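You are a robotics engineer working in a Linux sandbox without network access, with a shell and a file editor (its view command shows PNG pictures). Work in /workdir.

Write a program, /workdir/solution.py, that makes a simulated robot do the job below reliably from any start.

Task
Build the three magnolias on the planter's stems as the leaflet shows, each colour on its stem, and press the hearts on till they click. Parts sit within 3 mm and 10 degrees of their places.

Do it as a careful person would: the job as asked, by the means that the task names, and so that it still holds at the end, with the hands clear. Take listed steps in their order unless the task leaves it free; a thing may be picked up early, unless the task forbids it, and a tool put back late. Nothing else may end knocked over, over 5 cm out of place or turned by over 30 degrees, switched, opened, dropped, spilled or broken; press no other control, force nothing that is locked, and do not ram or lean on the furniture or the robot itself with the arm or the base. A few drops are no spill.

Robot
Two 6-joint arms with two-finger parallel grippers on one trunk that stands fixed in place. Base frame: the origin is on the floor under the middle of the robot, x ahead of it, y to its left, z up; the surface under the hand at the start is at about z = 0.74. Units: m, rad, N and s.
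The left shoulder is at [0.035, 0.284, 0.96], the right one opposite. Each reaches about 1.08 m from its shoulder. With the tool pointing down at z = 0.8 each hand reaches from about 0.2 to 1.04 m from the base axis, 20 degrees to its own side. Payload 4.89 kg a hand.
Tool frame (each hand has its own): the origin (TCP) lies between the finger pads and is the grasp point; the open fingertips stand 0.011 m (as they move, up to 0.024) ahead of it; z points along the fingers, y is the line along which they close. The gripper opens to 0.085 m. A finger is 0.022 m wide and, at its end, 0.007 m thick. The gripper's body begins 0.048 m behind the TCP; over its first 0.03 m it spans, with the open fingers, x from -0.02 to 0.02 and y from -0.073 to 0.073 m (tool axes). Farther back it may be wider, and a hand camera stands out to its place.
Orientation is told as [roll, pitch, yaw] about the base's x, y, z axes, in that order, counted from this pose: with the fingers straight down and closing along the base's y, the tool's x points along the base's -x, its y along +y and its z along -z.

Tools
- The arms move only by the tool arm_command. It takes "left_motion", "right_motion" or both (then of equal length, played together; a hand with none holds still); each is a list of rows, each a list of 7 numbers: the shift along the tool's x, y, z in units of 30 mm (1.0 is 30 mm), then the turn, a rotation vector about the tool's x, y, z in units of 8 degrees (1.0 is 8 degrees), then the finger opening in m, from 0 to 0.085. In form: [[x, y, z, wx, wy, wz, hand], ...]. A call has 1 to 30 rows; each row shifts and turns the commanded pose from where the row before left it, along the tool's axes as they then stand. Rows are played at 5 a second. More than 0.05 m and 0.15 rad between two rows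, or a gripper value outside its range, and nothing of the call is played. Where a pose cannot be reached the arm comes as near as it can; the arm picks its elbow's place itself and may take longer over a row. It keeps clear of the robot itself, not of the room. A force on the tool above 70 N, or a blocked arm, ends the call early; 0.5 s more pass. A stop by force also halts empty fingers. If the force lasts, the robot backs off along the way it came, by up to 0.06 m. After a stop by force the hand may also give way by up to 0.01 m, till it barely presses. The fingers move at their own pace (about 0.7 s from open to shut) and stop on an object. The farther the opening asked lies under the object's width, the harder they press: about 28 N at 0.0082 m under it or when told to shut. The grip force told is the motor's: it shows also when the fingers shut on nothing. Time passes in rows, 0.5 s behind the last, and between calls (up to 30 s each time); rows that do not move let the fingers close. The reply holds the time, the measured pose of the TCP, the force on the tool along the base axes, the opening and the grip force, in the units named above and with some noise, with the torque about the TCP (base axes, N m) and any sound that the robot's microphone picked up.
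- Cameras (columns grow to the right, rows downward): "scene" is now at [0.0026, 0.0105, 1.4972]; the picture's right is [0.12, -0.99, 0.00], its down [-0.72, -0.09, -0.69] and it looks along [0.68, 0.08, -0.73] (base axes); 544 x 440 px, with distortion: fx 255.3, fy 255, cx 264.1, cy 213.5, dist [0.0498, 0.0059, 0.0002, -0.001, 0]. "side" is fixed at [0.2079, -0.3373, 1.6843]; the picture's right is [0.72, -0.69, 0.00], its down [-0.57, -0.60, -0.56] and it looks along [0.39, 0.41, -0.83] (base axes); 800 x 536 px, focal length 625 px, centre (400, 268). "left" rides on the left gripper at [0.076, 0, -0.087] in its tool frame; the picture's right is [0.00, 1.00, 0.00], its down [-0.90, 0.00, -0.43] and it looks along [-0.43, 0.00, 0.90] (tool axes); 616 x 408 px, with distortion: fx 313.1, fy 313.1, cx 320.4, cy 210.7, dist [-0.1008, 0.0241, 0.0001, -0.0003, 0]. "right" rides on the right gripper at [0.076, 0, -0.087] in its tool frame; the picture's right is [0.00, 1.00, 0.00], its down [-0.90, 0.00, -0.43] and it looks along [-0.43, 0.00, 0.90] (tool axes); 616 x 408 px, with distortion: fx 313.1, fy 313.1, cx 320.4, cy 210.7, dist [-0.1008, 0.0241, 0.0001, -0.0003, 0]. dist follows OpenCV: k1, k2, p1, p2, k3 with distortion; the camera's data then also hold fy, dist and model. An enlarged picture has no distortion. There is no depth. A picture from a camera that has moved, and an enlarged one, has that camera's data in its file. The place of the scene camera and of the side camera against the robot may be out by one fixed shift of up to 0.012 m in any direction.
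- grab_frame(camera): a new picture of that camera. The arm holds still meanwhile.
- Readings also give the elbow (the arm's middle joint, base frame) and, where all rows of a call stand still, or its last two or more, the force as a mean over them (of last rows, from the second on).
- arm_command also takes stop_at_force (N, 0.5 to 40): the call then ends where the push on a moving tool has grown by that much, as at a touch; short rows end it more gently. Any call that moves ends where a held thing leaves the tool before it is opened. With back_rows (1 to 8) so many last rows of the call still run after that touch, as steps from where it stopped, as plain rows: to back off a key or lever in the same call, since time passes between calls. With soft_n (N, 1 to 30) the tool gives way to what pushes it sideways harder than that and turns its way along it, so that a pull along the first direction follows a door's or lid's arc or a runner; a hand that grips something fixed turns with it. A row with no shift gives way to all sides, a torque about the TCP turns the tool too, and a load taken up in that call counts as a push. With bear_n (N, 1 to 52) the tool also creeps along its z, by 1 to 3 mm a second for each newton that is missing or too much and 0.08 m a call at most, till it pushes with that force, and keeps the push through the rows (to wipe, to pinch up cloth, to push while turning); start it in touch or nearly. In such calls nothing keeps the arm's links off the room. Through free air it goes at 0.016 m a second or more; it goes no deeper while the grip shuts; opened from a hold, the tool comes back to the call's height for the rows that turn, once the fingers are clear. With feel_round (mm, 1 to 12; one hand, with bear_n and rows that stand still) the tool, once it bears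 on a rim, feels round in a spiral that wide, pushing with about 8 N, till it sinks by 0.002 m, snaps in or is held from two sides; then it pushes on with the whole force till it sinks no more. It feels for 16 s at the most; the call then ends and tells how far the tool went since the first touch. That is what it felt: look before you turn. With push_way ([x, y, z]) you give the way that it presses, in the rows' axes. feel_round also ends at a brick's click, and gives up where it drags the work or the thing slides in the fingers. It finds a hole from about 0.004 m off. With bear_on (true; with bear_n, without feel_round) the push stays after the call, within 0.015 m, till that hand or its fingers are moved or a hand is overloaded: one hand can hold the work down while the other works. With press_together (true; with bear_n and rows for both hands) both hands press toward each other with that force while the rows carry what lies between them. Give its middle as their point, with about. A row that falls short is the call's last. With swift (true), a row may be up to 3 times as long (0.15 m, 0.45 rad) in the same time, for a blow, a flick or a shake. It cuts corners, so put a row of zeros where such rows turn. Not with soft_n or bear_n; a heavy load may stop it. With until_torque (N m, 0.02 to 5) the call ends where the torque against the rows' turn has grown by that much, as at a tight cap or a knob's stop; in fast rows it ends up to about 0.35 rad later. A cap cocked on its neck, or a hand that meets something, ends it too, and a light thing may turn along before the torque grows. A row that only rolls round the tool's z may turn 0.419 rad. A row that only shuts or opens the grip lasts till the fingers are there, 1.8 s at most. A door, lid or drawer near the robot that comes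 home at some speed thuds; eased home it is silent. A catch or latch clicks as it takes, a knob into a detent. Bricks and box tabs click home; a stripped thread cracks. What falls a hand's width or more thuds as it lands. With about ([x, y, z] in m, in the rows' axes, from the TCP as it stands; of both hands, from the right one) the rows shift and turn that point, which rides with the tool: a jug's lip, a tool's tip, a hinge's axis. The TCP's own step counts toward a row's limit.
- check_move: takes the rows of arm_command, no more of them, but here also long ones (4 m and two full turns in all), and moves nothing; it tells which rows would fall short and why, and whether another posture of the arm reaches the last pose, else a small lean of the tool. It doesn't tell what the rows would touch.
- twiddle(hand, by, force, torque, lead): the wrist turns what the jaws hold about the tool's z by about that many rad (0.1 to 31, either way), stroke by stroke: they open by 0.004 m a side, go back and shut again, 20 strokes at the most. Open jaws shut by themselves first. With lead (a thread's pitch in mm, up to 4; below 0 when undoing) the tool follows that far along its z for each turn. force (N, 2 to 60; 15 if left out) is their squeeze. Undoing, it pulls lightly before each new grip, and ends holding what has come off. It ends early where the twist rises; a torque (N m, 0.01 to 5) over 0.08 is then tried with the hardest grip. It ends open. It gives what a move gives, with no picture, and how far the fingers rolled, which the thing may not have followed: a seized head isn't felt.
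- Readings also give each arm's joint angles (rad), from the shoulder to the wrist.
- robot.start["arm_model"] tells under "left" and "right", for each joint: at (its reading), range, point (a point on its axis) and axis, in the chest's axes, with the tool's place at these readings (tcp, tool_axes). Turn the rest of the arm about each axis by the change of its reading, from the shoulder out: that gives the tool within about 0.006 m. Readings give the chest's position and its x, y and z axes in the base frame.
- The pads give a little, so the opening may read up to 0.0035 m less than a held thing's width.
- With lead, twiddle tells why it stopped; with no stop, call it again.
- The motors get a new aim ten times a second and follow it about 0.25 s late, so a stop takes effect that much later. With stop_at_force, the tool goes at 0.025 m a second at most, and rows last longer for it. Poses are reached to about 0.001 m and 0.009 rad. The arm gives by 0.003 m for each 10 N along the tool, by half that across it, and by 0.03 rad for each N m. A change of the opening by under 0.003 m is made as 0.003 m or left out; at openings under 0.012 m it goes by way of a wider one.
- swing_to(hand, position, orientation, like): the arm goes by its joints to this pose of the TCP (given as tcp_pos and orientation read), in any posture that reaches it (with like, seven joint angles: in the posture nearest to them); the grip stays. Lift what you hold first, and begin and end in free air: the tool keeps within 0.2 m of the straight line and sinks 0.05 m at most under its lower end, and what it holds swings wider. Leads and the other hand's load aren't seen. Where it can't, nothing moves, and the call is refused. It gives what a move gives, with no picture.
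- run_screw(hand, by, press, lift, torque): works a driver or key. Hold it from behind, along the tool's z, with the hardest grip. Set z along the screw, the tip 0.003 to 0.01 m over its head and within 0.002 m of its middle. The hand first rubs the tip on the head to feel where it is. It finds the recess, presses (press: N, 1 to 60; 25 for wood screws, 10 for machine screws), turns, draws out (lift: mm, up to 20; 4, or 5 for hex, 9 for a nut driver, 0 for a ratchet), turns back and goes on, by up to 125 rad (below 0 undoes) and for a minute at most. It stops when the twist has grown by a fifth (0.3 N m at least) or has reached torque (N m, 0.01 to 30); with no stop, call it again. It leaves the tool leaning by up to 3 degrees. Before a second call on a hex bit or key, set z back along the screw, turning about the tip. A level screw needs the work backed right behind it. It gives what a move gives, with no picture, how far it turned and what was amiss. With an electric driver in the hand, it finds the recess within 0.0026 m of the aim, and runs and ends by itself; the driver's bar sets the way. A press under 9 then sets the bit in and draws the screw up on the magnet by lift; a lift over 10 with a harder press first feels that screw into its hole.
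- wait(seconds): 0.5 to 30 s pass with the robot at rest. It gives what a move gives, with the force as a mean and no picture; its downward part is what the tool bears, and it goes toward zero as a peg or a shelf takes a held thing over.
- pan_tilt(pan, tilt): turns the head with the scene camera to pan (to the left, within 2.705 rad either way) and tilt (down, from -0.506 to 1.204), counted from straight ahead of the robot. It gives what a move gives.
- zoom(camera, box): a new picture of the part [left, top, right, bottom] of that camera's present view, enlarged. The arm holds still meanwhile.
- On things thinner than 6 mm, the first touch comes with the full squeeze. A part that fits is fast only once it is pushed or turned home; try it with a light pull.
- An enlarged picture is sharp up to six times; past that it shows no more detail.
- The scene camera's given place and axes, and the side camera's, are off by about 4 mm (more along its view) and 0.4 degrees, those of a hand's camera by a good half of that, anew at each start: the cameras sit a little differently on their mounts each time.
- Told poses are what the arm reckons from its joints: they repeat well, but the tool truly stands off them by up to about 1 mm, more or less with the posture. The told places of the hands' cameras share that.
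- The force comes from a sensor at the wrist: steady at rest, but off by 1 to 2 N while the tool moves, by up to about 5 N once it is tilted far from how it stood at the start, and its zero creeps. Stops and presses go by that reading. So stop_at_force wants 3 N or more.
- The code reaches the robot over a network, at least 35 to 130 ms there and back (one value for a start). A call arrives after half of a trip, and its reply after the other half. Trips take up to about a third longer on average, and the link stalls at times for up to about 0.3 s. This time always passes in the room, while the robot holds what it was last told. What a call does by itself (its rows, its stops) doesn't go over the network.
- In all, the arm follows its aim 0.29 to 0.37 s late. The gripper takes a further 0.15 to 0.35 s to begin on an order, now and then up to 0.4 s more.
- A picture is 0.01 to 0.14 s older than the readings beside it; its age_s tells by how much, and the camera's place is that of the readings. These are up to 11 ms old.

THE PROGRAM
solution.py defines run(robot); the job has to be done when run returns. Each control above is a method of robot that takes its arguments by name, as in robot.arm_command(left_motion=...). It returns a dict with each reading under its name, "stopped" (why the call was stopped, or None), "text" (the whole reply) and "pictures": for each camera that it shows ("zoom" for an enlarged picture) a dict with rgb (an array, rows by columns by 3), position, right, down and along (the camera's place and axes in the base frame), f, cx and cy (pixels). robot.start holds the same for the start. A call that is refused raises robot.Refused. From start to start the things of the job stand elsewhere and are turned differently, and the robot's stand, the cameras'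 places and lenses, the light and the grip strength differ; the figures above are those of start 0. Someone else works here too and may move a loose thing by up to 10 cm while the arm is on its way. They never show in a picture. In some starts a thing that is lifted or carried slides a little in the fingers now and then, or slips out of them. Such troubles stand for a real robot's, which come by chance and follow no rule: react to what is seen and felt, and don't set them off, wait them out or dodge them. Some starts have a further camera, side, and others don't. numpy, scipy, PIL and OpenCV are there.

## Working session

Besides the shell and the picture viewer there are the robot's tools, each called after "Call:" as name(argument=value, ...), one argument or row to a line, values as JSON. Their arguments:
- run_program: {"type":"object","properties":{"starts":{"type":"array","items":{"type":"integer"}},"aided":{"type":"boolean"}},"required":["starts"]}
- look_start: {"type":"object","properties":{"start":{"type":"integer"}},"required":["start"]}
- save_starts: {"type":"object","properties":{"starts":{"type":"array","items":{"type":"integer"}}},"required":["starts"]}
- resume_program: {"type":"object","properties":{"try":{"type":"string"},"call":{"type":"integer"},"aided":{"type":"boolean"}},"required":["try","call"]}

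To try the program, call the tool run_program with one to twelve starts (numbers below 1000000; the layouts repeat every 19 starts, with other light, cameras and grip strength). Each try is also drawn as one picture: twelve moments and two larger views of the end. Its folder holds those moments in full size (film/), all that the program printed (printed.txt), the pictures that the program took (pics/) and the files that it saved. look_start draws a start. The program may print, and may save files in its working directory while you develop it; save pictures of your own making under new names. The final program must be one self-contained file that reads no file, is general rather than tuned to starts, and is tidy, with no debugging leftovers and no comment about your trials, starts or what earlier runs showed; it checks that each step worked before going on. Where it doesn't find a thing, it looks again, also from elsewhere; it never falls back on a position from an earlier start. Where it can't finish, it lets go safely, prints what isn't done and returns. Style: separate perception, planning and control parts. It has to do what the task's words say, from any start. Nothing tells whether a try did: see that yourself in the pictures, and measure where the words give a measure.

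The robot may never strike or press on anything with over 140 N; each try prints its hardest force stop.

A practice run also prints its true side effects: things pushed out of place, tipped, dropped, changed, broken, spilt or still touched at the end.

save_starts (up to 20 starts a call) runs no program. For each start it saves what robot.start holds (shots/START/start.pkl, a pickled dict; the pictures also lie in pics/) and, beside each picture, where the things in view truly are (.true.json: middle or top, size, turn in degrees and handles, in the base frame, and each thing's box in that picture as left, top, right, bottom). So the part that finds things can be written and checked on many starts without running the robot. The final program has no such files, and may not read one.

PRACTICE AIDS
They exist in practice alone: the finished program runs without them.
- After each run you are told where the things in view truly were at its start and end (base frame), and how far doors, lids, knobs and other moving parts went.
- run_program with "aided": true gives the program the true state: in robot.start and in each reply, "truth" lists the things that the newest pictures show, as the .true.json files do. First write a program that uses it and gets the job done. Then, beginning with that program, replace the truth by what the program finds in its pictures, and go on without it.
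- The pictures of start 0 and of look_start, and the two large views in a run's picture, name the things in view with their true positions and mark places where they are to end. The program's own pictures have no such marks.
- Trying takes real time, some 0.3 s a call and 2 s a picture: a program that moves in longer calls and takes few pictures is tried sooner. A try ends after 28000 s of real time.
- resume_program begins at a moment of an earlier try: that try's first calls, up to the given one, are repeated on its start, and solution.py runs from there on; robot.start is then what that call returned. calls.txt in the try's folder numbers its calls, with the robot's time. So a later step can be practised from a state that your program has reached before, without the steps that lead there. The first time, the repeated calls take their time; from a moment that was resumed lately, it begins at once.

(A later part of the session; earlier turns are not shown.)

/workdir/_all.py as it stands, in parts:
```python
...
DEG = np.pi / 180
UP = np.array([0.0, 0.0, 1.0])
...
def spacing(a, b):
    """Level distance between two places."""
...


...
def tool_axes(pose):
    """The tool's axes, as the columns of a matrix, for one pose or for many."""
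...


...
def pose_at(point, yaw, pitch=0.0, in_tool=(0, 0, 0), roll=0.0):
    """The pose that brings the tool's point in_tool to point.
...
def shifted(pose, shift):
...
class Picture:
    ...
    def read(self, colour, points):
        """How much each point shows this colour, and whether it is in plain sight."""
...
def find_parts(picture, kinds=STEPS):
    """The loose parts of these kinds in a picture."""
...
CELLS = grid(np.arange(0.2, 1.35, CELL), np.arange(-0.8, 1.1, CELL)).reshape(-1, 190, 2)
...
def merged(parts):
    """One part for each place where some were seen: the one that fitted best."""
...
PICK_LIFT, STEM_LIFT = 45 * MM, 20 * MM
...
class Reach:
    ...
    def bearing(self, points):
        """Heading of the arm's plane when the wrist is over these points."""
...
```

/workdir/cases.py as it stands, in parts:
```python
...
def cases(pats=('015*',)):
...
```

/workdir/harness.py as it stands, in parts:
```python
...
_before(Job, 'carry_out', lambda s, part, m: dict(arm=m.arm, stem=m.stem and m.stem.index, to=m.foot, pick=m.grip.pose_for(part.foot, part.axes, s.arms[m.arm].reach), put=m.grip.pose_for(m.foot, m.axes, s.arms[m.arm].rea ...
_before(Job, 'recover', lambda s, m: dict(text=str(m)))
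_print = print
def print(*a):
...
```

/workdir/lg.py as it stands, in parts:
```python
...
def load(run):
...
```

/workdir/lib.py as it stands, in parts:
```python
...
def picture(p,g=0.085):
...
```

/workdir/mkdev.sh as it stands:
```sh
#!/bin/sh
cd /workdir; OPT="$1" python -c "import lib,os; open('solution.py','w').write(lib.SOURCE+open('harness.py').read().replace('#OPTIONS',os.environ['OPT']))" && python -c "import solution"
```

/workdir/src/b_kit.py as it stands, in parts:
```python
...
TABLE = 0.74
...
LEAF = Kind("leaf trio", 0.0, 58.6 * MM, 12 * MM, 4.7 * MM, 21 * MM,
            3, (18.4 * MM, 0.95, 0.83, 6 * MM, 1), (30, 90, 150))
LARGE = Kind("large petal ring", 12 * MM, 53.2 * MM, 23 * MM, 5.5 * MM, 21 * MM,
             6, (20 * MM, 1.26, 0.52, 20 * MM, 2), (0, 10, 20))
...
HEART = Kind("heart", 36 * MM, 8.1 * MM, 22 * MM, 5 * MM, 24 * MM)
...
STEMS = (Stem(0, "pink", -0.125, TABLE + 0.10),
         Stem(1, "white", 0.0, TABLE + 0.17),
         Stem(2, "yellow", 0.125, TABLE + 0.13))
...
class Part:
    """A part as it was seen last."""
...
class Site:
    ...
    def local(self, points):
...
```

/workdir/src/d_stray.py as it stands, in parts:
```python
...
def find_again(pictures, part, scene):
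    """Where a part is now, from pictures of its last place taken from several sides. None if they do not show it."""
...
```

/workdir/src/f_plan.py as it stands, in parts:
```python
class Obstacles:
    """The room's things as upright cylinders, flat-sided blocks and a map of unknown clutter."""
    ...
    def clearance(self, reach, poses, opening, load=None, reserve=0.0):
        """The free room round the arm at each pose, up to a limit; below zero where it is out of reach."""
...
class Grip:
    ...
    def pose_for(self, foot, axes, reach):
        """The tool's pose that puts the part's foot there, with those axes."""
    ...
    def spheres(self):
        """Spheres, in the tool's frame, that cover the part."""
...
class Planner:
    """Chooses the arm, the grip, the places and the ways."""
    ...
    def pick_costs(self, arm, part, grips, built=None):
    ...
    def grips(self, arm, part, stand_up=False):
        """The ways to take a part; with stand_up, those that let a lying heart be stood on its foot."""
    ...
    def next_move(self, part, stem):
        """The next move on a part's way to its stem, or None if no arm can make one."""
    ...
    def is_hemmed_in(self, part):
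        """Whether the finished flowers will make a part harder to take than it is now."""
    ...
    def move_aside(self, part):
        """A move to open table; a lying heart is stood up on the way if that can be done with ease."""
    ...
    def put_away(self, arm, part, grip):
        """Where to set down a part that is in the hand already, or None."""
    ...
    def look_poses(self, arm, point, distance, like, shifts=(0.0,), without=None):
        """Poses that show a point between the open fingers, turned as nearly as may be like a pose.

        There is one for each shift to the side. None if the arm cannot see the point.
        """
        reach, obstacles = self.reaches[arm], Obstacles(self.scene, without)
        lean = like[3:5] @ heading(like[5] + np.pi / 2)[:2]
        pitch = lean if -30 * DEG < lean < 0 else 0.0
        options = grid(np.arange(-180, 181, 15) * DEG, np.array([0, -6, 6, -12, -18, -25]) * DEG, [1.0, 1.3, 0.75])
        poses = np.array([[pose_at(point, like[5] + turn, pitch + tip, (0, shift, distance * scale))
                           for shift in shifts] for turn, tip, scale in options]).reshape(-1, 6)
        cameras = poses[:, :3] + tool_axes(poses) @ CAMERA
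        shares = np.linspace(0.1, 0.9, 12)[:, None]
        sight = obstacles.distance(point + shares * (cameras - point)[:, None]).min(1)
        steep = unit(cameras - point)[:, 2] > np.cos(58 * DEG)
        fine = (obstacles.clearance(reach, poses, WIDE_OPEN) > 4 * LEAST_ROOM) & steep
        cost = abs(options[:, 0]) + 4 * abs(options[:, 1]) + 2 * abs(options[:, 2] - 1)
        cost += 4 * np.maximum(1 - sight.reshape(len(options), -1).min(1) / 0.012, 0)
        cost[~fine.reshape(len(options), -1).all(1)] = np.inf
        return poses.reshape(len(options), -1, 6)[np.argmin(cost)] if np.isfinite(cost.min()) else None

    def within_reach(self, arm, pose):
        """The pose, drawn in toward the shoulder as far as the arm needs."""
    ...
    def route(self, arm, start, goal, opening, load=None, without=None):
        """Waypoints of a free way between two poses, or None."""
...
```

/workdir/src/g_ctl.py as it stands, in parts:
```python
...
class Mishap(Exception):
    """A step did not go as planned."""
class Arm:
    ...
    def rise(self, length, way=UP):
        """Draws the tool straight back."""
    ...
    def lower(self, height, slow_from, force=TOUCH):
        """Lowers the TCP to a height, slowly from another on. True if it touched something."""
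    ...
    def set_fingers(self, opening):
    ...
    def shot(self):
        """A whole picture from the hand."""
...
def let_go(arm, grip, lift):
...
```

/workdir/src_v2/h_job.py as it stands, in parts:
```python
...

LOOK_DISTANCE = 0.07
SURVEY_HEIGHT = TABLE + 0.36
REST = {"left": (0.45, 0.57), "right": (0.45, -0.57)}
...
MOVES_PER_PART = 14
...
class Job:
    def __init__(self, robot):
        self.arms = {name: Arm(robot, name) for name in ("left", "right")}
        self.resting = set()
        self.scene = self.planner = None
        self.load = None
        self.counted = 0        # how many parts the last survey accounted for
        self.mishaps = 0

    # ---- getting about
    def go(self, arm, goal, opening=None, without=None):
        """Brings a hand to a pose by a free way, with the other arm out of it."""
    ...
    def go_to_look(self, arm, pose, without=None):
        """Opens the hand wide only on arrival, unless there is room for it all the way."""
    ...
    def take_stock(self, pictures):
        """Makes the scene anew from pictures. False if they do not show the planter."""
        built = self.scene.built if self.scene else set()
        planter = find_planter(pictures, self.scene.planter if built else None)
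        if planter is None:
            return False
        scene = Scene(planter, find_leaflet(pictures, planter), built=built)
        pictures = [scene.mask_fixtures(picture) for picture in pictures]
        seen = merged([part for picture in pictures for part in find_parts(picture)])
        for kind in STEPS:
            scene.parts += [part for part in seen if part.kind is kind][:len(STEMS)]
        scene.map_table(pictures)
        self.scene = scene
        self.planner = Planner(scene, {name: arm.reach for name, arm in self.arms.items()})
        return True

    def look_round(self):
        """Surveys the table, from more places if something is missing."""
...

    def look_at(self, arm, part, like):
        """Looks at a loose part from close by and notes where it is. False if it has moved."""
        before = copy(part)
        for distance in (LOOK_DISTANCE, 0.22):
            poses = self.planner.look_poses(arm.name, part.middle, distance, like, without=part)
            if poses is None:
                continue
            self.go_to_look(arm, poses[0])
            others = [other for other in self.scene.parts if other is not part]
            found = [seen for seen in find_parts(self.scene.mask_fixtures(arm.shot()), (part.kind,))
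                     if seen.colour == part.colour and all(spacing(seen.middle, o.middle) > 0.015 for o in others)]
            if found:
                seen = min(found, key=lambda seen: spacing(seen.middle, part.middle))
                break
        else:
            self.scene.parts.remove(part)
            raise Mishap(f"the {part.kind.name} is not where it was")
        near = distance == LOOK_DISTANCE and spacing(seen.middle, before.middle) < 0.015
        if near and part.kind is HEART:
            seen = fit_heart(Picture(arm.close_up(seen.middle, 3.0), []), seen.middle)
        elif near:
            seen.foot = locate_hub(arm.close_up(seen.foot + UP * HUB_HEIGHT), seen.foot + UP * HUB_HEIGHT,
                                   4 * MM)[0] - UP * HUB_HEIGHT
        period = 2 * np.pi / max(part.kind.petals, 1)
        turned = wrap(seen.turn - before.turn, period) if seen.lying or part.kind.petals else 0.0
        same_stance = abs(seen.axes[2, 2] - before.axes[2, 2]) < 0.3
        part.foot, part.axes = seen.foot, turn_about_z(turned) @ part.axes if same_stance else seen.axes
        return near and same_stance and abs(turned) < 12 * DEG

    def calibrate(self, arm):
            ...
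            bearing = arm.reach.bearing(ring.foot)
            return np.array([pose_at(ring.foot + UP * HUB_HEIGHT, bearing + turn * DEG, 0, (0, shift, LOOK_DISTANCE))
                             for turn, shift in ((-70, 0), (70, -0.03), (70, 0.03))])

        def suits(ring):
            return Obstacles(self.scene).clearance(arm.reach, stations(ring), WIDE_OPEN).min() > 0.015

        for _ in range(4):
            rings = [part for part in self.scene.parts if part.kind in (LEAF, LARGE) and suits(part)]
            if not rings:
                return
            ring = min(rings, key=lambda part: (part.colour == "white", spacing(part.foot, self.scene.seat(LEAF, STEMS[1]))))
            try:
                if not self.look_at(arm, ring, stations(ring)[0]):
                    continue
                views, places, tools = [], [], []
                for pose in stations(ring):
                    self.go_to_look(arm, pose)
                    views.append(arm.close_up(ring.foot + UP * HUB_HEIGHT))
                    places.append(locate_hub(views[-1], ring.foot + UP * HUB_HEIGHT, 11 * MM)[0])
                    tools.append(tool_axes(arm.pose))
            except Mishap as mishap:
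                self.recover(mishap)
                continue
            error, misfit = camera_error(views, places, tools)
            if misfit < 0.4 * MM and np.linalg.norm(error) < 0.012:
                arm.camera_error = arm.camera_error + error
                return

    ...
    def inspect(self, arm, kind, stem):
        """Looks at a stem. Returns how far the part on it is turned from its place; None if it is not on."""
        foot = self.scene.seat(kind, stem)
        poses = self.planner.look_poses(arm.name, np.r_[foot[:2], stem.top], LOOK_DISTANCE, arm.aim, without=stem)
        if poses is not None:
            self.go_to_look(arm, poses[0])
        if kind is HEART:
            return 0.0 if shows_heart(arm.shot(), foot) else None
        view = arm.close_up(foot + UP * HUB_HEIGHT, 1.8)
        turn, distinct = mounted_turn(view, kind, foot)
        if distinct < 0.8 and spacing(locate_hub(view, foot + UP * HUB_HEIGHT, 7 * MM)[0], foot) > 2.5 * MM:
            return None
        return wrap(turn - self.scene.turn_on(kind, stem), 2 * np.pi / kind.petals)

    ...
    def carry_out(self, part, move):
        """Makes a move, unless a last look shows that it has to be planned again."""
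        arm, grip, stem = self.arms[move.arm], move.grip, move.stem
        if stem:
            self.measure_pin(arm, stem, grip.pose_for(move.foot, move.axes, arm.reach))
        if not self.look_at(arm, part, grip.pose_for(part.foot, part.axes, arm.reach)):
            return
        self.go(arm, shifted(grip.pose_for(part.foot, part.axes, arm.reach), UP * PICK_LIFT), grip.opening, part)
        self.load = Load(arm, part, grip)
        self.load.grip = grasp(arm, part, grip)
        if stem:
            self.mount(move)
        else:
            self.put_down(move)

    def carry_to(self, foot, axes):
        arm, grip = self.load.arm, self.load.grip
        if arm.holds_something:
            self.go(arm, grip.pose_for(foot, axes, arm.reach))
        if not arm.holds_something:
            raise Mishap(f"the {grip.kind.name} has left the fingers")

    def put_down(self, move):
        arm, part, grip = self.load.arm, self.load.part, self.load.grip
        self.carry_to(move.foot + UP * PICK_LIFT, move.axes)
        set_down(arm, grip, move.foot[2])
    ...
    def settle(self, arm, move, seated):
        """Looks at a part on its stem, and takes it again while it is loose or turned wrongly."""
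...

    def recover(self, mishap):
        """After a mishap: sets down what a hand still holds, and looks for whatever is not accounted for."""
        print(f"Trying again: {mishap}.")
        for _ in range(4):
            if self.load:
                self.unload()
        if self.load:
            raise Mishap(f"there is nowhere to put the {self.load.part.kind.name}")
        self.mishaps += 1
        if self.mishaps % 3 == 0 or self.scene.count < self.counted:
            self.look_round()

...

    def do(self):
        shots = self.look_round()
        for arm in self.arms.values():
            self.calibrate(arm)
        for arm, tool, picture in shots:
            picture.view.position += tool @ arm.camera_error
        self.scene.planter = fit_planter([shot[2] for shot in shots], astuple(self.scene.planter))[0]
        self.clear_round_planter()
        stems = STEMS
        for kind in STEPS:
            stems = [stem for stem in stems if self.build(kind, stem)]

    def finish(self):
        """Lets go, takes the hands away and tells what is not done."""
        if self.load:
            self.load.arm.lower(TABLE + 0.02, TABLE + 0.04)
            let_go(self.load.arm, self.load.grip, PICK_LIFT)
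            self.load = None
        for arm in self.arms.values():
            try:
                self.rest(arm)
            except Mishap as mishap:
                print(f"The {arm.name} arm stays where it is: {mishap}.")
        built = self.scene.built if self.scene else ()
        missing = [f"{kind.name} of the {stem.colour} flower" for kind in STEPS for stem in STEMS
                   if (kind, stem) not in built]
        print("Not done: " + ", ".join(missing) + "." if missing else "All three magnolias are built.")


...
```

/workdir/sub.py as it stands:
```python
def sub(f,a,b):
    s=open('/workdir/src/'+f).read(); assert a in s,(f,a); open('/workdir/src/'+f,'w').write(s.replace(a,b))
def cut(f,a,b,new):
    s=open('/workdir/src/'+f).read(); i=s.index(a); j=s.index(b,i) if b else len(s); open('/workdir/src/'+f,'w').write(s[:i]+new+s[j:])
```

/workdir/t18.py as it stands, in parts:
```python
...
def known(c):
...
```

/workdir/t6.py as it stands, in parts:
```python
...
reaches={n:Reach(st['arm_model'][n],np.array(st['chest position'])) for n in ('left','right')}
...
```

```bash
cd /workdir && cat > /tmp/ed.py <<'EOF'
from sub import *
f='h_job.py'
sub(f,'''        seen = merged([part for picture in pictures for part in find_parts(picture)])
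''','''        strays = [part for part in self.scene.parts if part.stray] if self.scene else []
        seen = merged(strays + [part for picture in pictures for part in find_parts(picture)])
''')
sub(f,'''    def look_at(self, arm, part, like):
''','''    def search(self, part):
        """Looks from several sides for a part that may have fallen, and notes how it lies."""
        if part in self.scene.parts:
            self.scene.parts.remove(part)
        point = np.r_[part.foot[:2], TABLE + 0.07]
        arm = min(self.arms.values(), key=lambda arm: spacing(arm.reach.shoulder, point))
        pictures = []
        for turn in (-80, -30, 30, 80):
            like = pose_at(point, arm.reach.bearing(point) + turn * DEG)
            for pose in self.planner.look_poses(arm.name, point, SEARCH_DISTANCE, like):
                self.go_to_look(arm, pose)
                pictures.append(arm.shot())
        if found := find_again(pictures, part, self.scene):
            part.foot, part.axes, part.match = found.foot, found.axes, found.match
            self.scene.parts.append(part)

    def look_at(self, arm, part, like):
''')
sub(f,'LOOK_DISTANCE = 0.07\n','LOOK_DISTANCE, SEARCH_DISTANCE = 0.07, 0.19\n')
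sub('f_plan.py','''        There is one for each shift to the side. None if the arm cannot see the point.''','''        There is one for each shift to the side, or none at all if the arm cannot see the point.''')
sub('f_plan.py','''[np.argmin(cost)] if np.isfinite(cost.min()) else None

    def within''','''[np.argmin(cost)] if np.isfinite(cost.min()) else ()

    def within''')
sub(f,'''            if poses is None:
                continue
''','''            if len(poses) == 0:
                continue
''')
sub(f,'''            if poses is None:
                break
''','''            if len(poses) == 0:
                break
''')
sub(f,'''        poses = self.planner.look_poses(arm.name, np.r_[foot[:2], stem.top], LOOK_DISTANCE, arm.aim, without=stem)
        if poses is not None:
            self.go_to_look(arm, poses[0])
''','''        for pose in self.planner.look_poses(arm.name, np.r_[foot[:2], stem.top], LOOK_DISTANCE, arm.aim, without=stem):
            self.go_to_look(arm, pose)
''')
sub(f,'''            self.scene.parts.remove(part)
            raise Mishap(f"the {part.kind.name} is not where it was")''','''            raise Mishap(f"the {part.kind.name} is not where it was")''')
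sub(f,'''                self.recover(mishap)
                continue
            error''','''                self.recover(mishap, ring)
                continue
            error''')
sub(f,'''            rings = [part for part in self.scene.parts if part.kind in (LEAF, LARGE) and suits(part)]''','''            rings = [part for part in self.scene.parts if part.kind in (LEAF, LARGE) and part.upright and suits(part)]''')
sub(f,'''        if not self.look_at(arm, part, grip.pose_for(part.foot, part.axes, arm.reach)):
            return
        self.go(arm, shifted(grip.pose_for(part.foot, part.axes, arm.reach), UP * PICK_LIFT), grip.opening, part)
''','''        if not (part.stray or self.look_at(arm, part, grip.pose_for(part.foot, part.axes, arm.reach))):
            return
        pose = grip.pose_for(part.foot, part.axes, arm.reach)
        self.go(arm, shifted(pose, part.way_out * PICK_LIFT), grip.opening, part)
''')
sub(f,'''        else:
            self.put_down(move)

''','''        else:
            self.put_down(move)
            if part.stray:
                self.search(part)

    def attempt(self, part, move):
        try:
            self.carry_out(part, move)
        except Mishap as mishap:
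            self.recover(mishap, part)

''')
sub(f,'''        self.load = None
        self.scene.parts.remove(part)
        self.settle(arm, move, seated)
''','''        part.foot, self.load = move.foot, None
        self.scene.parts.remove(part)
        self.settle(arm, move, seated)
''')
cut(f,'    def recover(self, mishap):','    def do(self):','''    def recover(self, mishap, part):
        """After a mishap with a part: sets it down if it is still held, and looks for whatever is not accounted for."""
        print(f"Trying again: {mishap}.")
        for _ in range(3):
            if self.load:
                self.unload()
        if self.load:
            self.release()
        if part in self.scene.parts or self.scene.count < self.counted:
            self.search(part)
        self.mishaps += 1
        if self.mishaps % 3 == 0 or self.scene.count < self.counted:
            self.look_round()

    def unload(self):
        """Empties the hand, at a free place on the table if it has not lost its load already."""
        arm, part, grip = self.load.arm, self.load.part, self.load.grip
        if not arm.holds_something and arm.opening == 0:
            part.foot = arm.pose[:3]
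            arm.set_fingers(grip.opening)
        on_pins = [stem.top + 0.06 - arm.aim[2] for stem in STEMS if spacing(arm.aim, self.scene.seat(LEAF, stem)) < 0.03]
        arm.rise(max([0.02, *on_pins]), -tool_axes(arm.aim)[:, 2] if part.stray and arm.opening else UP)
        if arm.opening > 0:
            self.load = None
        elif move := self.planner.put_away(arm.name, part, grip):
            try:
                self.put_down(move)
            except Mishap:
                self.scene.usable &= np.linalg.norm(CELLS - move.foot[:2], axis=2) > 0.06

    def release(self):
        """Lowers the load where it is till it rests on something, and lets go."""
        arm, part, grip = self.load.arm, self.load.part, self.load.grip
        arm.lower(TABLE + 0.02, TABLE + 0.04)
        part.foot, self.load = arm.pose[:3], None
        let_go(arm, grip, PICK_LIFT)

    def part_for(self, kind, stem):
        """The loose part that is to go on a stem next; the table is searched if none is known."""
        for searched in (False, True):
            parts = [part for part in self.scene.parts
                     if part.kind is kind and (kind in (LEAF, HEART) or part.colour == stem.colour)]
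            if parts:
                seat = self.scene.seat(kind, stem)
                return min(parts, key=lambda part: (not part.stray, -round(part.axes[2, 2]), spacing(part.foot, seat)))
            if not searched:
                self.look_round()
        return None

    def build(self, kind, stem):
        """Gets one part onto its stem. False if that cannot be done."""
        self.mishaps, part = 0, None
        for _ in range(MOVES_PER_PART):
            if part not in self.scene.parts:
                part = self.part_for(kind, stem)
            if part is None:
                return False
            if move := self.planner.next_move(part, stem):
                self.attempt(part, move)
            elif self.mishaps < 4:
                self.recover(Mishap(f"no way to take the {kind.name} was found"), part)
            else:
                return False
            if (kind, stem) in self.scene.built:
                return True
        return False

    def clear_round_planter(self):
        """Moves aside the parts that the flowers would be in the way of later."""
        for _ in range(8):
            part = next((part for part in self.scene.parts
                         if part.stray or (part.kind is not LEAF and self.planner.is_hemmed_in(part))), None)
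            move = part and self.planner.move_aside(part)
            if move is None:
                return
            self.attempt(part, move)

''')
sub(f,'''            self.load.arm.lower(TABLE + 0.02, TABLE + 0.04)
            let_go(self.load.arm, self.load.grip, PICK_LIFT)
            self.load = None
''','''            self.release()
''')
EOF
python /tmp/ed.py; sed -i "s/_before(Job, 'recover', lambda s, m: dict(text=str(m)))/_before(Job, 'recover', lambda s, m, p: dict(text=str(m)))\n_spy(_G, 'find_again', lambda r, p, part, sc: dict(near=part.foot.copy(), found=r and _pd(r)))/" harness.py; ./mkdev.sh && cat t6.py lg.py tr.py
```

```text
from lib import *
st=pickle.load(open('shots/0/start.pkl','rb'))
reaches={n:Reach(st['arm_model'][n],np.array(st['chest position'])) for n in ('left','right')}
def scene_of(run):
    pics,T=survey(run);Ps=[picture(p) for p in pics];pl=find_planter(Ps);S=Scene(pl,find_leaflet(Ps,pl))
    S.parts=merged([f for P in Ps for f in find_parts(S.mask_fixtures(P))]);S.map_table(Ps);return S
def desc(P,part,m):
    r=reaches[m.arm];a=m.grip.pose_for(part.foot,part.axes,r);b=m.grip.pose_for(m.foot,m.axes,r)
    ra=Obstacles(P.scene,part).clearance(r,a[None],m.grip.opening)[0];rb=Obstacles(P.scene,m.stem or part).clearance(r,b[None],m.grip.opening)[0]
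    lift=(m.stem.top-m.foot[2]+STEM_LIFT) if m.stem else PICK_LIFT
    w=P.route(m.arm,shifted(a,UP*PICK_LIFT),shifted(b,UP*lift),m.grip.opening,m.grip.spheres(),part)
    lk=P.look_poses(m.arm,part.middle,0.09,a,without=part)
    lp=P.look_poses(m.arm,P.scene.seat(LEAF,m.stem)+UP*PIN_LENGTH,0.06,b,(-.022,.022),m.stem) if m.stem else 1
    s=m.arm[0].upper()+('' if m.stem else '>t')
    if np.linalg.norm(a[3:5])>0.01: s+='/%d'%round(np.linalg.norm(a[3:5])/DEG)
    if min(ra,rb)<0.012: s+='(%d,%d)'%(ra*1000,rb*1000)
    if w is None: s+='NOROUTE'
    if lk is None: s+='NOLOOK'
    if lp is None: s+='NOPIN'
    return s
def sim(S):
    P=Planner(S,reaches);out=[];tm=0
    for part in list(S.parts):
        if part.kind is not LEAF and P.is_hemmed_in(part):
            m=(not part.upright and P.by_table(part,STEMS[1],True,ALL_BUILT)[1]) or P.by_table(part,STEMS[1],False,ALL_BUILT)[1]
            if m is None: out.append('EVAC-FAIL');continue
            out.append('evac '+part.kind.name[:3]+':'+desc(P,part,m));part.foot,part.axes=m.foot,m.axes
    for kind in STEPS:
        out.append('|')
        for stem in STEMS:
            part=min((p for p in S.parts if p.kind is kind and p.colour in (stem.colour,'green','heart')),key=lambda p:spacing(p.foot,S.seat(kind,stem)))
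            o=[]
            for k in range(5):
                t0=time.time();m=P.next_move(part,stem);tm=max(tm,time.time()-t0)
                if m is None: o.append('FAIL%s'%np.round(part.foot,2));break
                o.append(desc(P,part,m))
                if m.stem: break
                part.foot,part.axes=m.foot,m.axes
            S.parts.remove(part);S.built.add((kind,stem));out.append(','.join(o))
    return ' '.join(out)+' tmax %.1f'%tm
if __name__=='__main__':
    for run in sorted(glob.glob('runs/008_start*')):
        if len(sys.argv)>1 and run[-2:] not in sys.argv: continue
        print(run[-2:],sim(scene_of(run)),flush=True)
"""dev: print a run's log.  lg.py run [first last] [-v]"""
import pickle,sys,numpy as np,glob
np.set_printoptions(precision=4,suppress=True,linewidth=200)
def load(run):
    run=glob.glob('/workdir/runs/*'+run)[-1] if not run.startswith(('runs','/')) else run
    L=pickle.load(open(run+'/log.pkl','rb'));n=0
    for e in L:
        if 'kw' in e: n+=1
        e['n']=n
    return run,L
def fmt(v):
    if isinstance(v,np.ndarray): return str(np.round(v,4)) if v.ndim==1 else 'z'+str(np.round(v[:,2],2))+'x%.0f'%np.degrees(np.arctan2(v[1,0],v[0,0]))
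    if isinstance(v,(float,np.floating)): return '%.4g'%v
    if isinstance(v,list): return 'list%d'%len(v)
    if isinstance(v,tuple): return str(np.round(v,4))
    return str(v)
def line(e):
    if e['kind']=='spy': return '     *'+e['name']+' '+' '.join(k+'='+fmt(v) for k,v in e['data'].items())
    if e['kind']=='note': return '     !'+e['text']
    if 'kw' not in e: return ''
    r=e['reply'];s='%d t=%.0f %s'%(e['n'],r.get('clock',0),'.'.join(e['stack'][-3:]))
    if e['kind']=='arm_command':
        a='left' if 'left_motion' in e['kw'] else 'right'
        s+=' %s%d %s F%s g%.4f'%(a[0],len(e['kw'][a+'_motion']),r[a+'_tcp_pos'],r[a+'_ft_force'],r[a+'_finger_gap'])
        if r['stopped']: s+=' STOP:'+str(r['stopped'])[:70]
    s+=' '.join(' <'+l+'>' for l in r['text'].split('\n') if l.startswith('heard'))
    return s
if __name__=='__main__':
    run,L=load(sys.argv[1]);a,b=(int(sys.argv[2]),int(sys.argv[3])) if len(sys.argv)>3 else (0,10**9)
    for e in L:
        if a<=e['n']<=b and ('-s' not in sys.argv or e['kind']=='spy'): print(line(e))
def attach(run,L):
    """give each picture-taking call its file"""
    fs=sorted(f for f in glob.glob(run+'/pics/*.png') if '/000_' not in f)
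    es=[e for e in L if e['kind'] in('zoom','grab_frame')]
    fs.sort(key=lambda f:int(f.split('/')[-1].split('_')[0]))
    assert len(fs)==len(es),(len(fs),len(es))
    for e,f in zip(es,fs): e['file']=f
    return {e['n']:e for e in es}
"""dev: truth changes over a run: tr.py RUN [name]"""
import sys,numpy as np
from lg import load
run,L=load(sys.argv[1]);prev=None
for e in L:
    if e.get('name')=='recover': print(e['n'],'RECOVER',e['data']['text'][:70])
    if e.get('name')=='carry_out' and (len(sys.argv)<3 or sys.argv[2] in e['data']['kind']): print(e['n'],'move',e['data']['arm'],e['data']['kind'],e['data']['stem'],np.round(e['data']['to'],3),'pitch %.0f'%np.degrees(np.hypot(*e['data']['pick'][3:5])))
    T=e.get('reply',{}).get('truth')
    if not T: continue
    T=T[:13]
    if prev:
        for i,(a,b) in enumerate(zip(prev,T)):
            if (np.linalg.norm(np.subtract(a['centre'],b['centre']))>0.0018 or abs(a['yaw']-b['yaw'])>2 or a['tilt']!=b['tilt']) and (len(sys.argv)<3 or sys.argv[2] in b['name']):
                print(e['n'],'  ',i,b['name'],a['centre'],a['yaw'],a['tilt'],'->',b['centre'],b['yaw'],b['tilt'])
    prev=T
```

```bash
cd /workdir && python - <<'EOF'
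from sub import *
sub('h_job.py','-tool_axes(arm.aim)[:, 2] if part.stray and arm.opening else UP)','-tool_axes(arm.aim)[:, 2] if arm.opening else UP)')
EOF
sed -i 's/if lk is None:/if len(lk)==0:/; s/if lp is None:/if len(lp)==0:/; s/m.stem) if m.stem else 1$/m.stem) if m.stem else [1]/' t6.py; ls runs | tr '\n' ' '; (timeout 550 python t6.py 20 21 22 23 > /tmp/a.txt 2>&1 &) ; cat > t20.py <<'EOF'
"""dev: find and plan for the collected strays"""
from cases import *
from t6 import reaches
from multiprocessing import Pool
def one(a):
    k,c=a
    P=[picture(p) for p in c['pics']];S=c['scene'];t0=time.process_time()
    t=np.array(c['truth']['centre'])
    part=Part(c['kind'],c['colour'],c['near'],np.eye(3))
    f=find_again(P,part,S)
    txt='%d %s true %d %s | '%(k,c['kind'].name[:5],c['truth']['tilt'],S.planter.local(t).round(3))
    if f is None: return txt+'none'
    txt+='m%.2f d%.0f t%.0f %.0fs'%(f.match,np.linalg.norm(f.middle-t)*1e3,np.degrees(np.arccos(f.axes[2,2])),time.process_time()-t0)
    S.usable=np.zeros(CELLS.shape[:2],bool);S.usable[(CELLS[...,0]>0.35)&(CELLS[...,0]<1.0)&(abs(CELLS[...,1]-0.15)<0.55)]=True;S.clutter=np.ones(CELLS.shape[:2]+(45,))
    S.parts.append(f);pl=Planner(S,reaches);t0=time.process_time()
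    m=pl.next_move(f,STEMS[1])
    if m is None: return txt+' NOMOVE'
    r=reaches[m.arm];a=m.grip.pose_for(f.foot,f.axes,r);b=m.grip.pose_for(m.foot,m.axes,r)
    w=pl.route(m.arm,shifted(a,f.way_out*PICK_LIFT),shifted(b,UP*PICK_LIFT),m.grip.opening,m.grip.spheres(),f)
    return txt+' %s pick lean %.0f put lean %.0f open %.0f room %.0f %s %.0fs'%(m.arm,np.hypot(*a[3:5])/DEG,np.hypot(*b[3:5])/DEG,m.grip.opening*1e3,1e3*Obstacles(S,f).clearance(r,a[None],m.grip.opening)[0],'' if w else 'NOROUTE',time.process_time()-t0)
if __name__=='__main__':
  cv2.setNumThreads(1)
  C=[(k,c) for k,c in enumerate(cases()) if c['truth']['centre'][2]>0.7 and (len(sys.argv)<2 or str(k) in sys.argv)]
  for r in Pool(2).imap(one,C,1): print(r,flush=True)
EOF
sleep 100; cat /tmp/a.txt; timeout 450 python t20.py
```

```text
002_start0 003_start0 004_start0 005_start0 006_start0 007_start0 008_start20 008_start21 008_start22 008_start23 008_start24 008_start25 008_start26 008_start27 008_start28 008_start29 008_start30 008_start31 009_start0 010_start0 011_start32 011_start33 011_start34 011_start35 011_start36 011_start37 012_start38 012_start39 012_start40 012_start41 012_start42 012_start43 013_start44 013_start45 013_start46 013_start47 013_start48 013_start49 013_start50 013_start57 014_start51 014_start52 014_start53 014_start54 014_start55 014_start56 014_start58 014_start59 015_start60 015_start61 015_start62 015_start63 015_start64 015_start65 015_start66 20 | L L L | L L L | L R>t,L L | L>t/38,L L>t/40,R>t/52,L L>t/38,L tmax 0.8
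21 | L L L | L L L | L L/10 L | L>t/38,L L>t/38,L R>t/38,L tmax 0.8
22 evac hea:L>t/7 | L L L | L L L | L L/6 R | R>t/38,L L>t/45,L R>t/38,R tmax 0.8
23 | L L L | L L L | L L/10 L | R>t/15,L>t/38,L R>t,L>t/52,L L>t,L>t/38,R tmax 0.8
0 large true 2 [ 0.134 -0.088  0.011] | m4.34 d2 t0 6s NOMOVE
1 small true 24 [-0.163  0.003  0.137] | m3.74 d3 t24 6s NOMOVE
2 leaf  true 0 [-0.042 -0.002  0.061] | m4.03 d12 t1 5s NOMOVE
3 large true 74 [-0.087 -0.018  0.107] | none
4 large true 60 [ 0.063 -0.06   0.038] | m2.79 d3 t58 6s right pick lean 58 put lean 0 open 21 room 8  1s
5 small true 71 [-0.07  -0.033  0.088] | m3.98 d3 t70 6s NOMOVE
6 small true 0 [0.042 0.006 0.069] | m3.71 d2 t1 6s right pick lean 18 put lean 18 open 20 room 5  1smultiprocessing.pool.RemoteTraceback: 
"""
Traceback (most recent call last):
  File "/workdir/t20.py", line 10, in one
    f=find_again(P,part,S)
  File "/workdir/_all.py", line 838, in find_again
    fits.append(fit_stray_ring(pictures, part.kind, part.colour, place))
                ~~~~~~~~~~~~~~^^^^^^^^^^^^^^^^^^^^^^^^^^^^^^^^^^^^^^^^^
  File "/workdir/_all.py", line 793, in fit_stray_ring
    edge, normal = OUTLINES[kind][:, 1::2]
                   ~~~~~~~~^^^^^^
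KeyError: Kind(name='heart', seat=0.036000000000000004, radius=0.0081, height=0.022, finger_height=0.005, opening=0.024, petals=0, petal=(), turns=(0, 0, 0))
"""

The above exception was the direct cause of the following exception:

Traceback (most recent call last):
  File "/workdir/t20.py", line 24, in <module>
    for r in Pool(2).imap(one,C,1): print(r,flush=True)
             ~~~~~~~~~~~~^^^^^^^^^
KeyError: Kind(name='heart', seat=0.036000000000000004, radius=0.0081, height=0.022, finger_height=0.005, opening=0.024, petals=0, petal=(), turns=(0, 0, 0))
```

```bash
cd /workdir && python - <<'EOF'
s=open('t20.py').read()
s=s.replace("def one(a):\n    k,c=a\n","def one(k):\n    c=CC[k]\n").replace("  C=[(k,c) for k,c in enumerate(cases()) if","  CC=list(cases())\n  C=[k for k,c in enumerate(CC) if")
s=s.replace("    f=find_again(P,part,S)\n","    fn='/tmp/found%d.pkl'%k\n    if os.path.exists(fn) and '-f' not in sys.argv:\n        f=pickle.load(open(fn,'rb'))\n        if f: f.kind=c['kind']\n    else:\n        f=find_again(P,part,S);pickle.dump(f,open(fn,'wb'))\n    S.parts=[p for p in S.parts if not p.stray and p.foot[2]<TABLE+0.015]\n")
s=s.replace("(len(sys.argv)<2 or","(not any(a.isdigit() for a in sys.argv) or")
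s=s.replace("    if m is None: return txt+' NOMOVE'","    if m is None: return txt+' NOMOVE pick %s'%[pl.pick_costs(a,f,pl.grips(a,f)).min().round(1) for a in reaches]")
open('t20.py','w').write(s)
EOF
timeout 550 python t20.py; python cases.py >/dev/null
```

```text
0 large true 2 [ 0.134 -0.088  0.011] | m4.34 d2 t0 7s left pick lean 26 put lean 26 open 21 room 17  1s
1 small true 24 [-0.163  0.003  0.137] | m3.74 d3 t24 6s left pick lean 24 put lean 0 open 20 room 6  1s
2 leaf  true 0 [-0.042 -0.002  0.061] | m4.03 d12 t1 5s NOMOVE pick [np.float64(inf), np.float64(inf)]
3 large true 74 [-0.087 -0.018  0.107] | none
4 large true 60 [ 0.063 -0.06   0.038] | m2.79 d3 t58 6s right pick lean 58 put lean 0 open 21 room 8  1s
5 small true 71 [-0.07  -0.033  0.088] | m3.98 d3 t70 6s right pick lean 60 put lean 10 open 20 room 4  1s
6 small true 0 [0.042 0.006 0.069] | m3.71 d2 t1 6s left pick lean 17 put lean 18 open 20 room 10  1s
7 heart true 46 [-0.104 -0.008  0.104] | m0.85 d217 t122 2s left pick lean 7 put lean 33 open 30 room 6  1s
8 heart true 122 [0.006 0.025 0.063] | none
9 large true 178 [ 0.154 -0.127  0.012] | m4.61 d4 t178 6s right pick lean 39 put lean 67 open 47 room 20  0s
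10 heart true 35 [-0.11  -0.012  0.142] | none
11 small true 179 [-0.208 -0.06   0.014] | m4.46 d4 t178 5s left pick lean 44 put lean 70 open 41 room 25  0s
12 small true 37 [ 0.127 -0.026  0.172] | m4.99 d3 t37 6s right pick lean 37 put lean 0 open 20 room 3  1s
14 leaf  true 0 [ 0.066 -0.087  0.006] | m4.06 d12 t0 4s right pick lean 0 put lean 0 open 21 room 8  0s
15 large true 45 [-0.134 -0.067  0.032] | m3.65 d1 t46 4s right pick lean 46 put lean 0 open 21 room 16  1s
16 large true 37 [0.101 0.074 0.026] | m4.48 d4 t35 6s left pick lean 35 put lean 0 open 21 room 20  1s
18 small true 90 [0.136 0.06  0.037] | m2.77 d56 t14 6s left pick lean 14 put lean 0 open 20 room 25  1s
19 leaf  true 42 [-0.003 -0.065  0.032] | m4.29 d15 t43 5s left pick lean 43 put lean 0 open 21 room 19  1s
20 leaf  true 180 [ 0.129 -0.114  0.006] | m4.38 d13 t180 5s right pick lean 38 put lean 67 open 46 room 25  0s
21 large true 55 [-0.138 -0.062  0.036] | m3.36 d3 t56 7s right pick lean 56 put lean 0 open 21 room 9  1s
22 large true 145 [-0.025 -0.09   0.035] | m3.17 d2 t146 6s left pick lean 49 put lean 67 open 47 room 25  1s
23 large true 67 [ 0.14  -0.055  0.046] | m3.27 d4 t68 6s right pick lean 58 put lean 10 open 21 room 4  1s
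24 small true 41 [-0.092 -0.086  0.03 ] | m3.52 d6 t40 6s left pick lean 40 put lean 0 open 20 room 25  1s
25 small true 0 [ 0.057 -0.167  0.014] | m2.84 d3 tnan 6s left pick lean 0 put lean 0 open 20 room 22  0s
26 small true 28 [ 0.192 -0.005  0.019] | m4.48 d2 t27 6s right pick lean 27 put lean 0 open 20 room 18  1s
27 heart true 90 [ 0.066 -0.127  0.008] | m0.92 d137 t90 3s right pick lean 38 put lean 52 open 24 room 25  1s
28 large true 61 [-0.118 -0.059  0.039] | m3.98 d2 t62 6s left pick lean 62 put lean 0 open 21 room 7  1s
29 small true 45 [-0.165 -0.098  0.023] | m3.33 d4 t45 6s right pick lean 45 put lean 0 open 20 room 25  1s
30 small true 0 [-0.021 -0.134  0.014] | m3.25 d2 t0 6s left pick lean 0 put lean 0 open 20 room 25  0s
31 small true 28 [ 0.193 -0.019  0.021] | m4.05 d3 t28 6s right pick lean 28 put lean 0 open 20 room 10  1s/workdir/t20.py:19: RuntimeWarning: invalid value encountered in arccos
  txt+='m%.2f d%.0f t%.0f %.0fs'%(f.match,np.linalg.norm(f.middle-t)*1e3,np.degrees(np.arccos(f.axes[2,2])),time.process_time()-t0)
```

View /workdir/v/a.png

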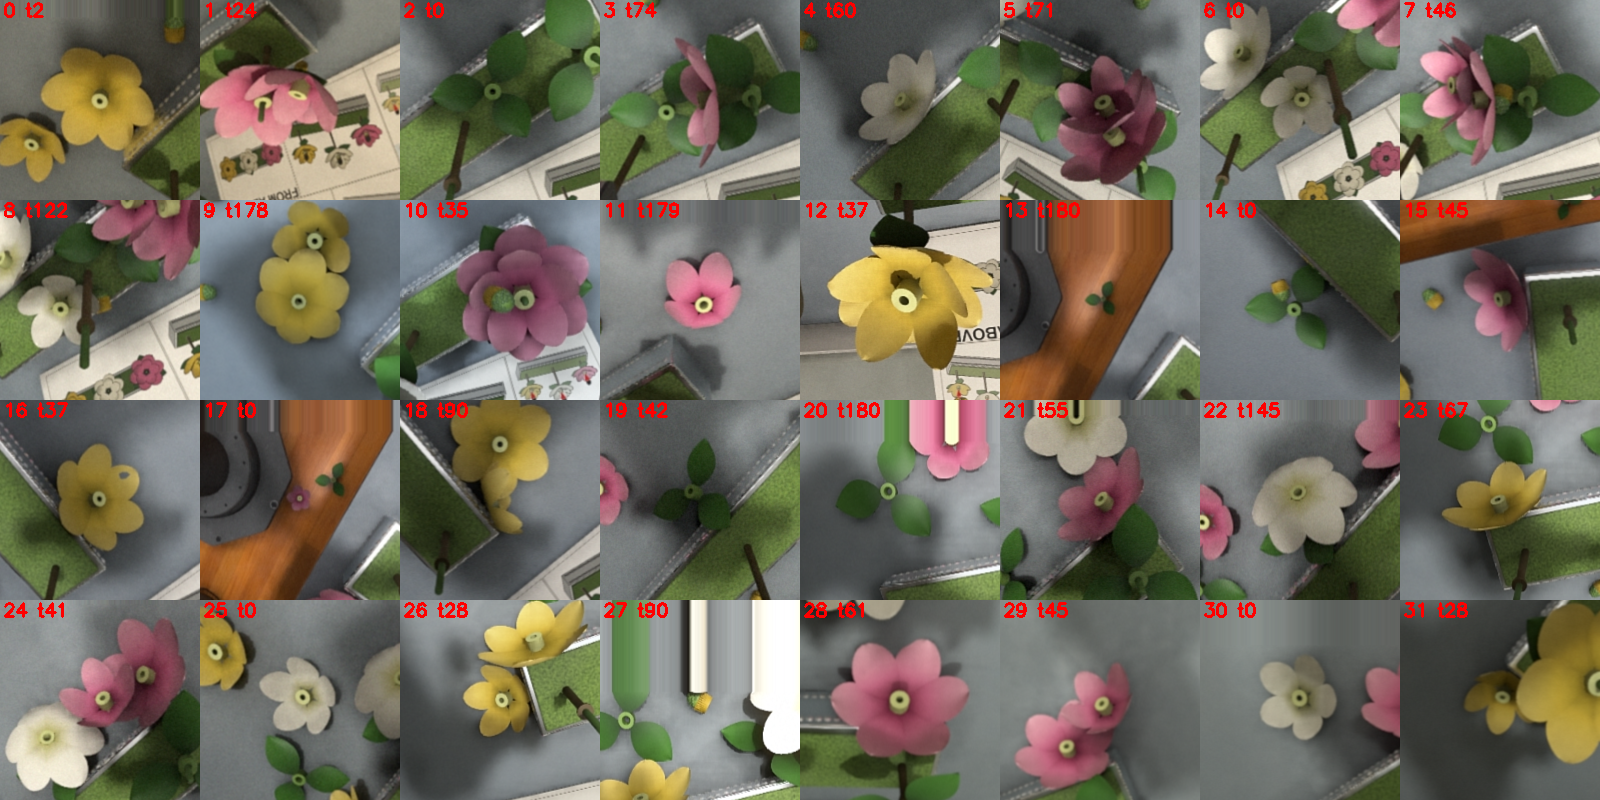

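```bash
cd /workdir && ./mkdev.sh "_DROP=0.25"
```

```text
(no output)
```

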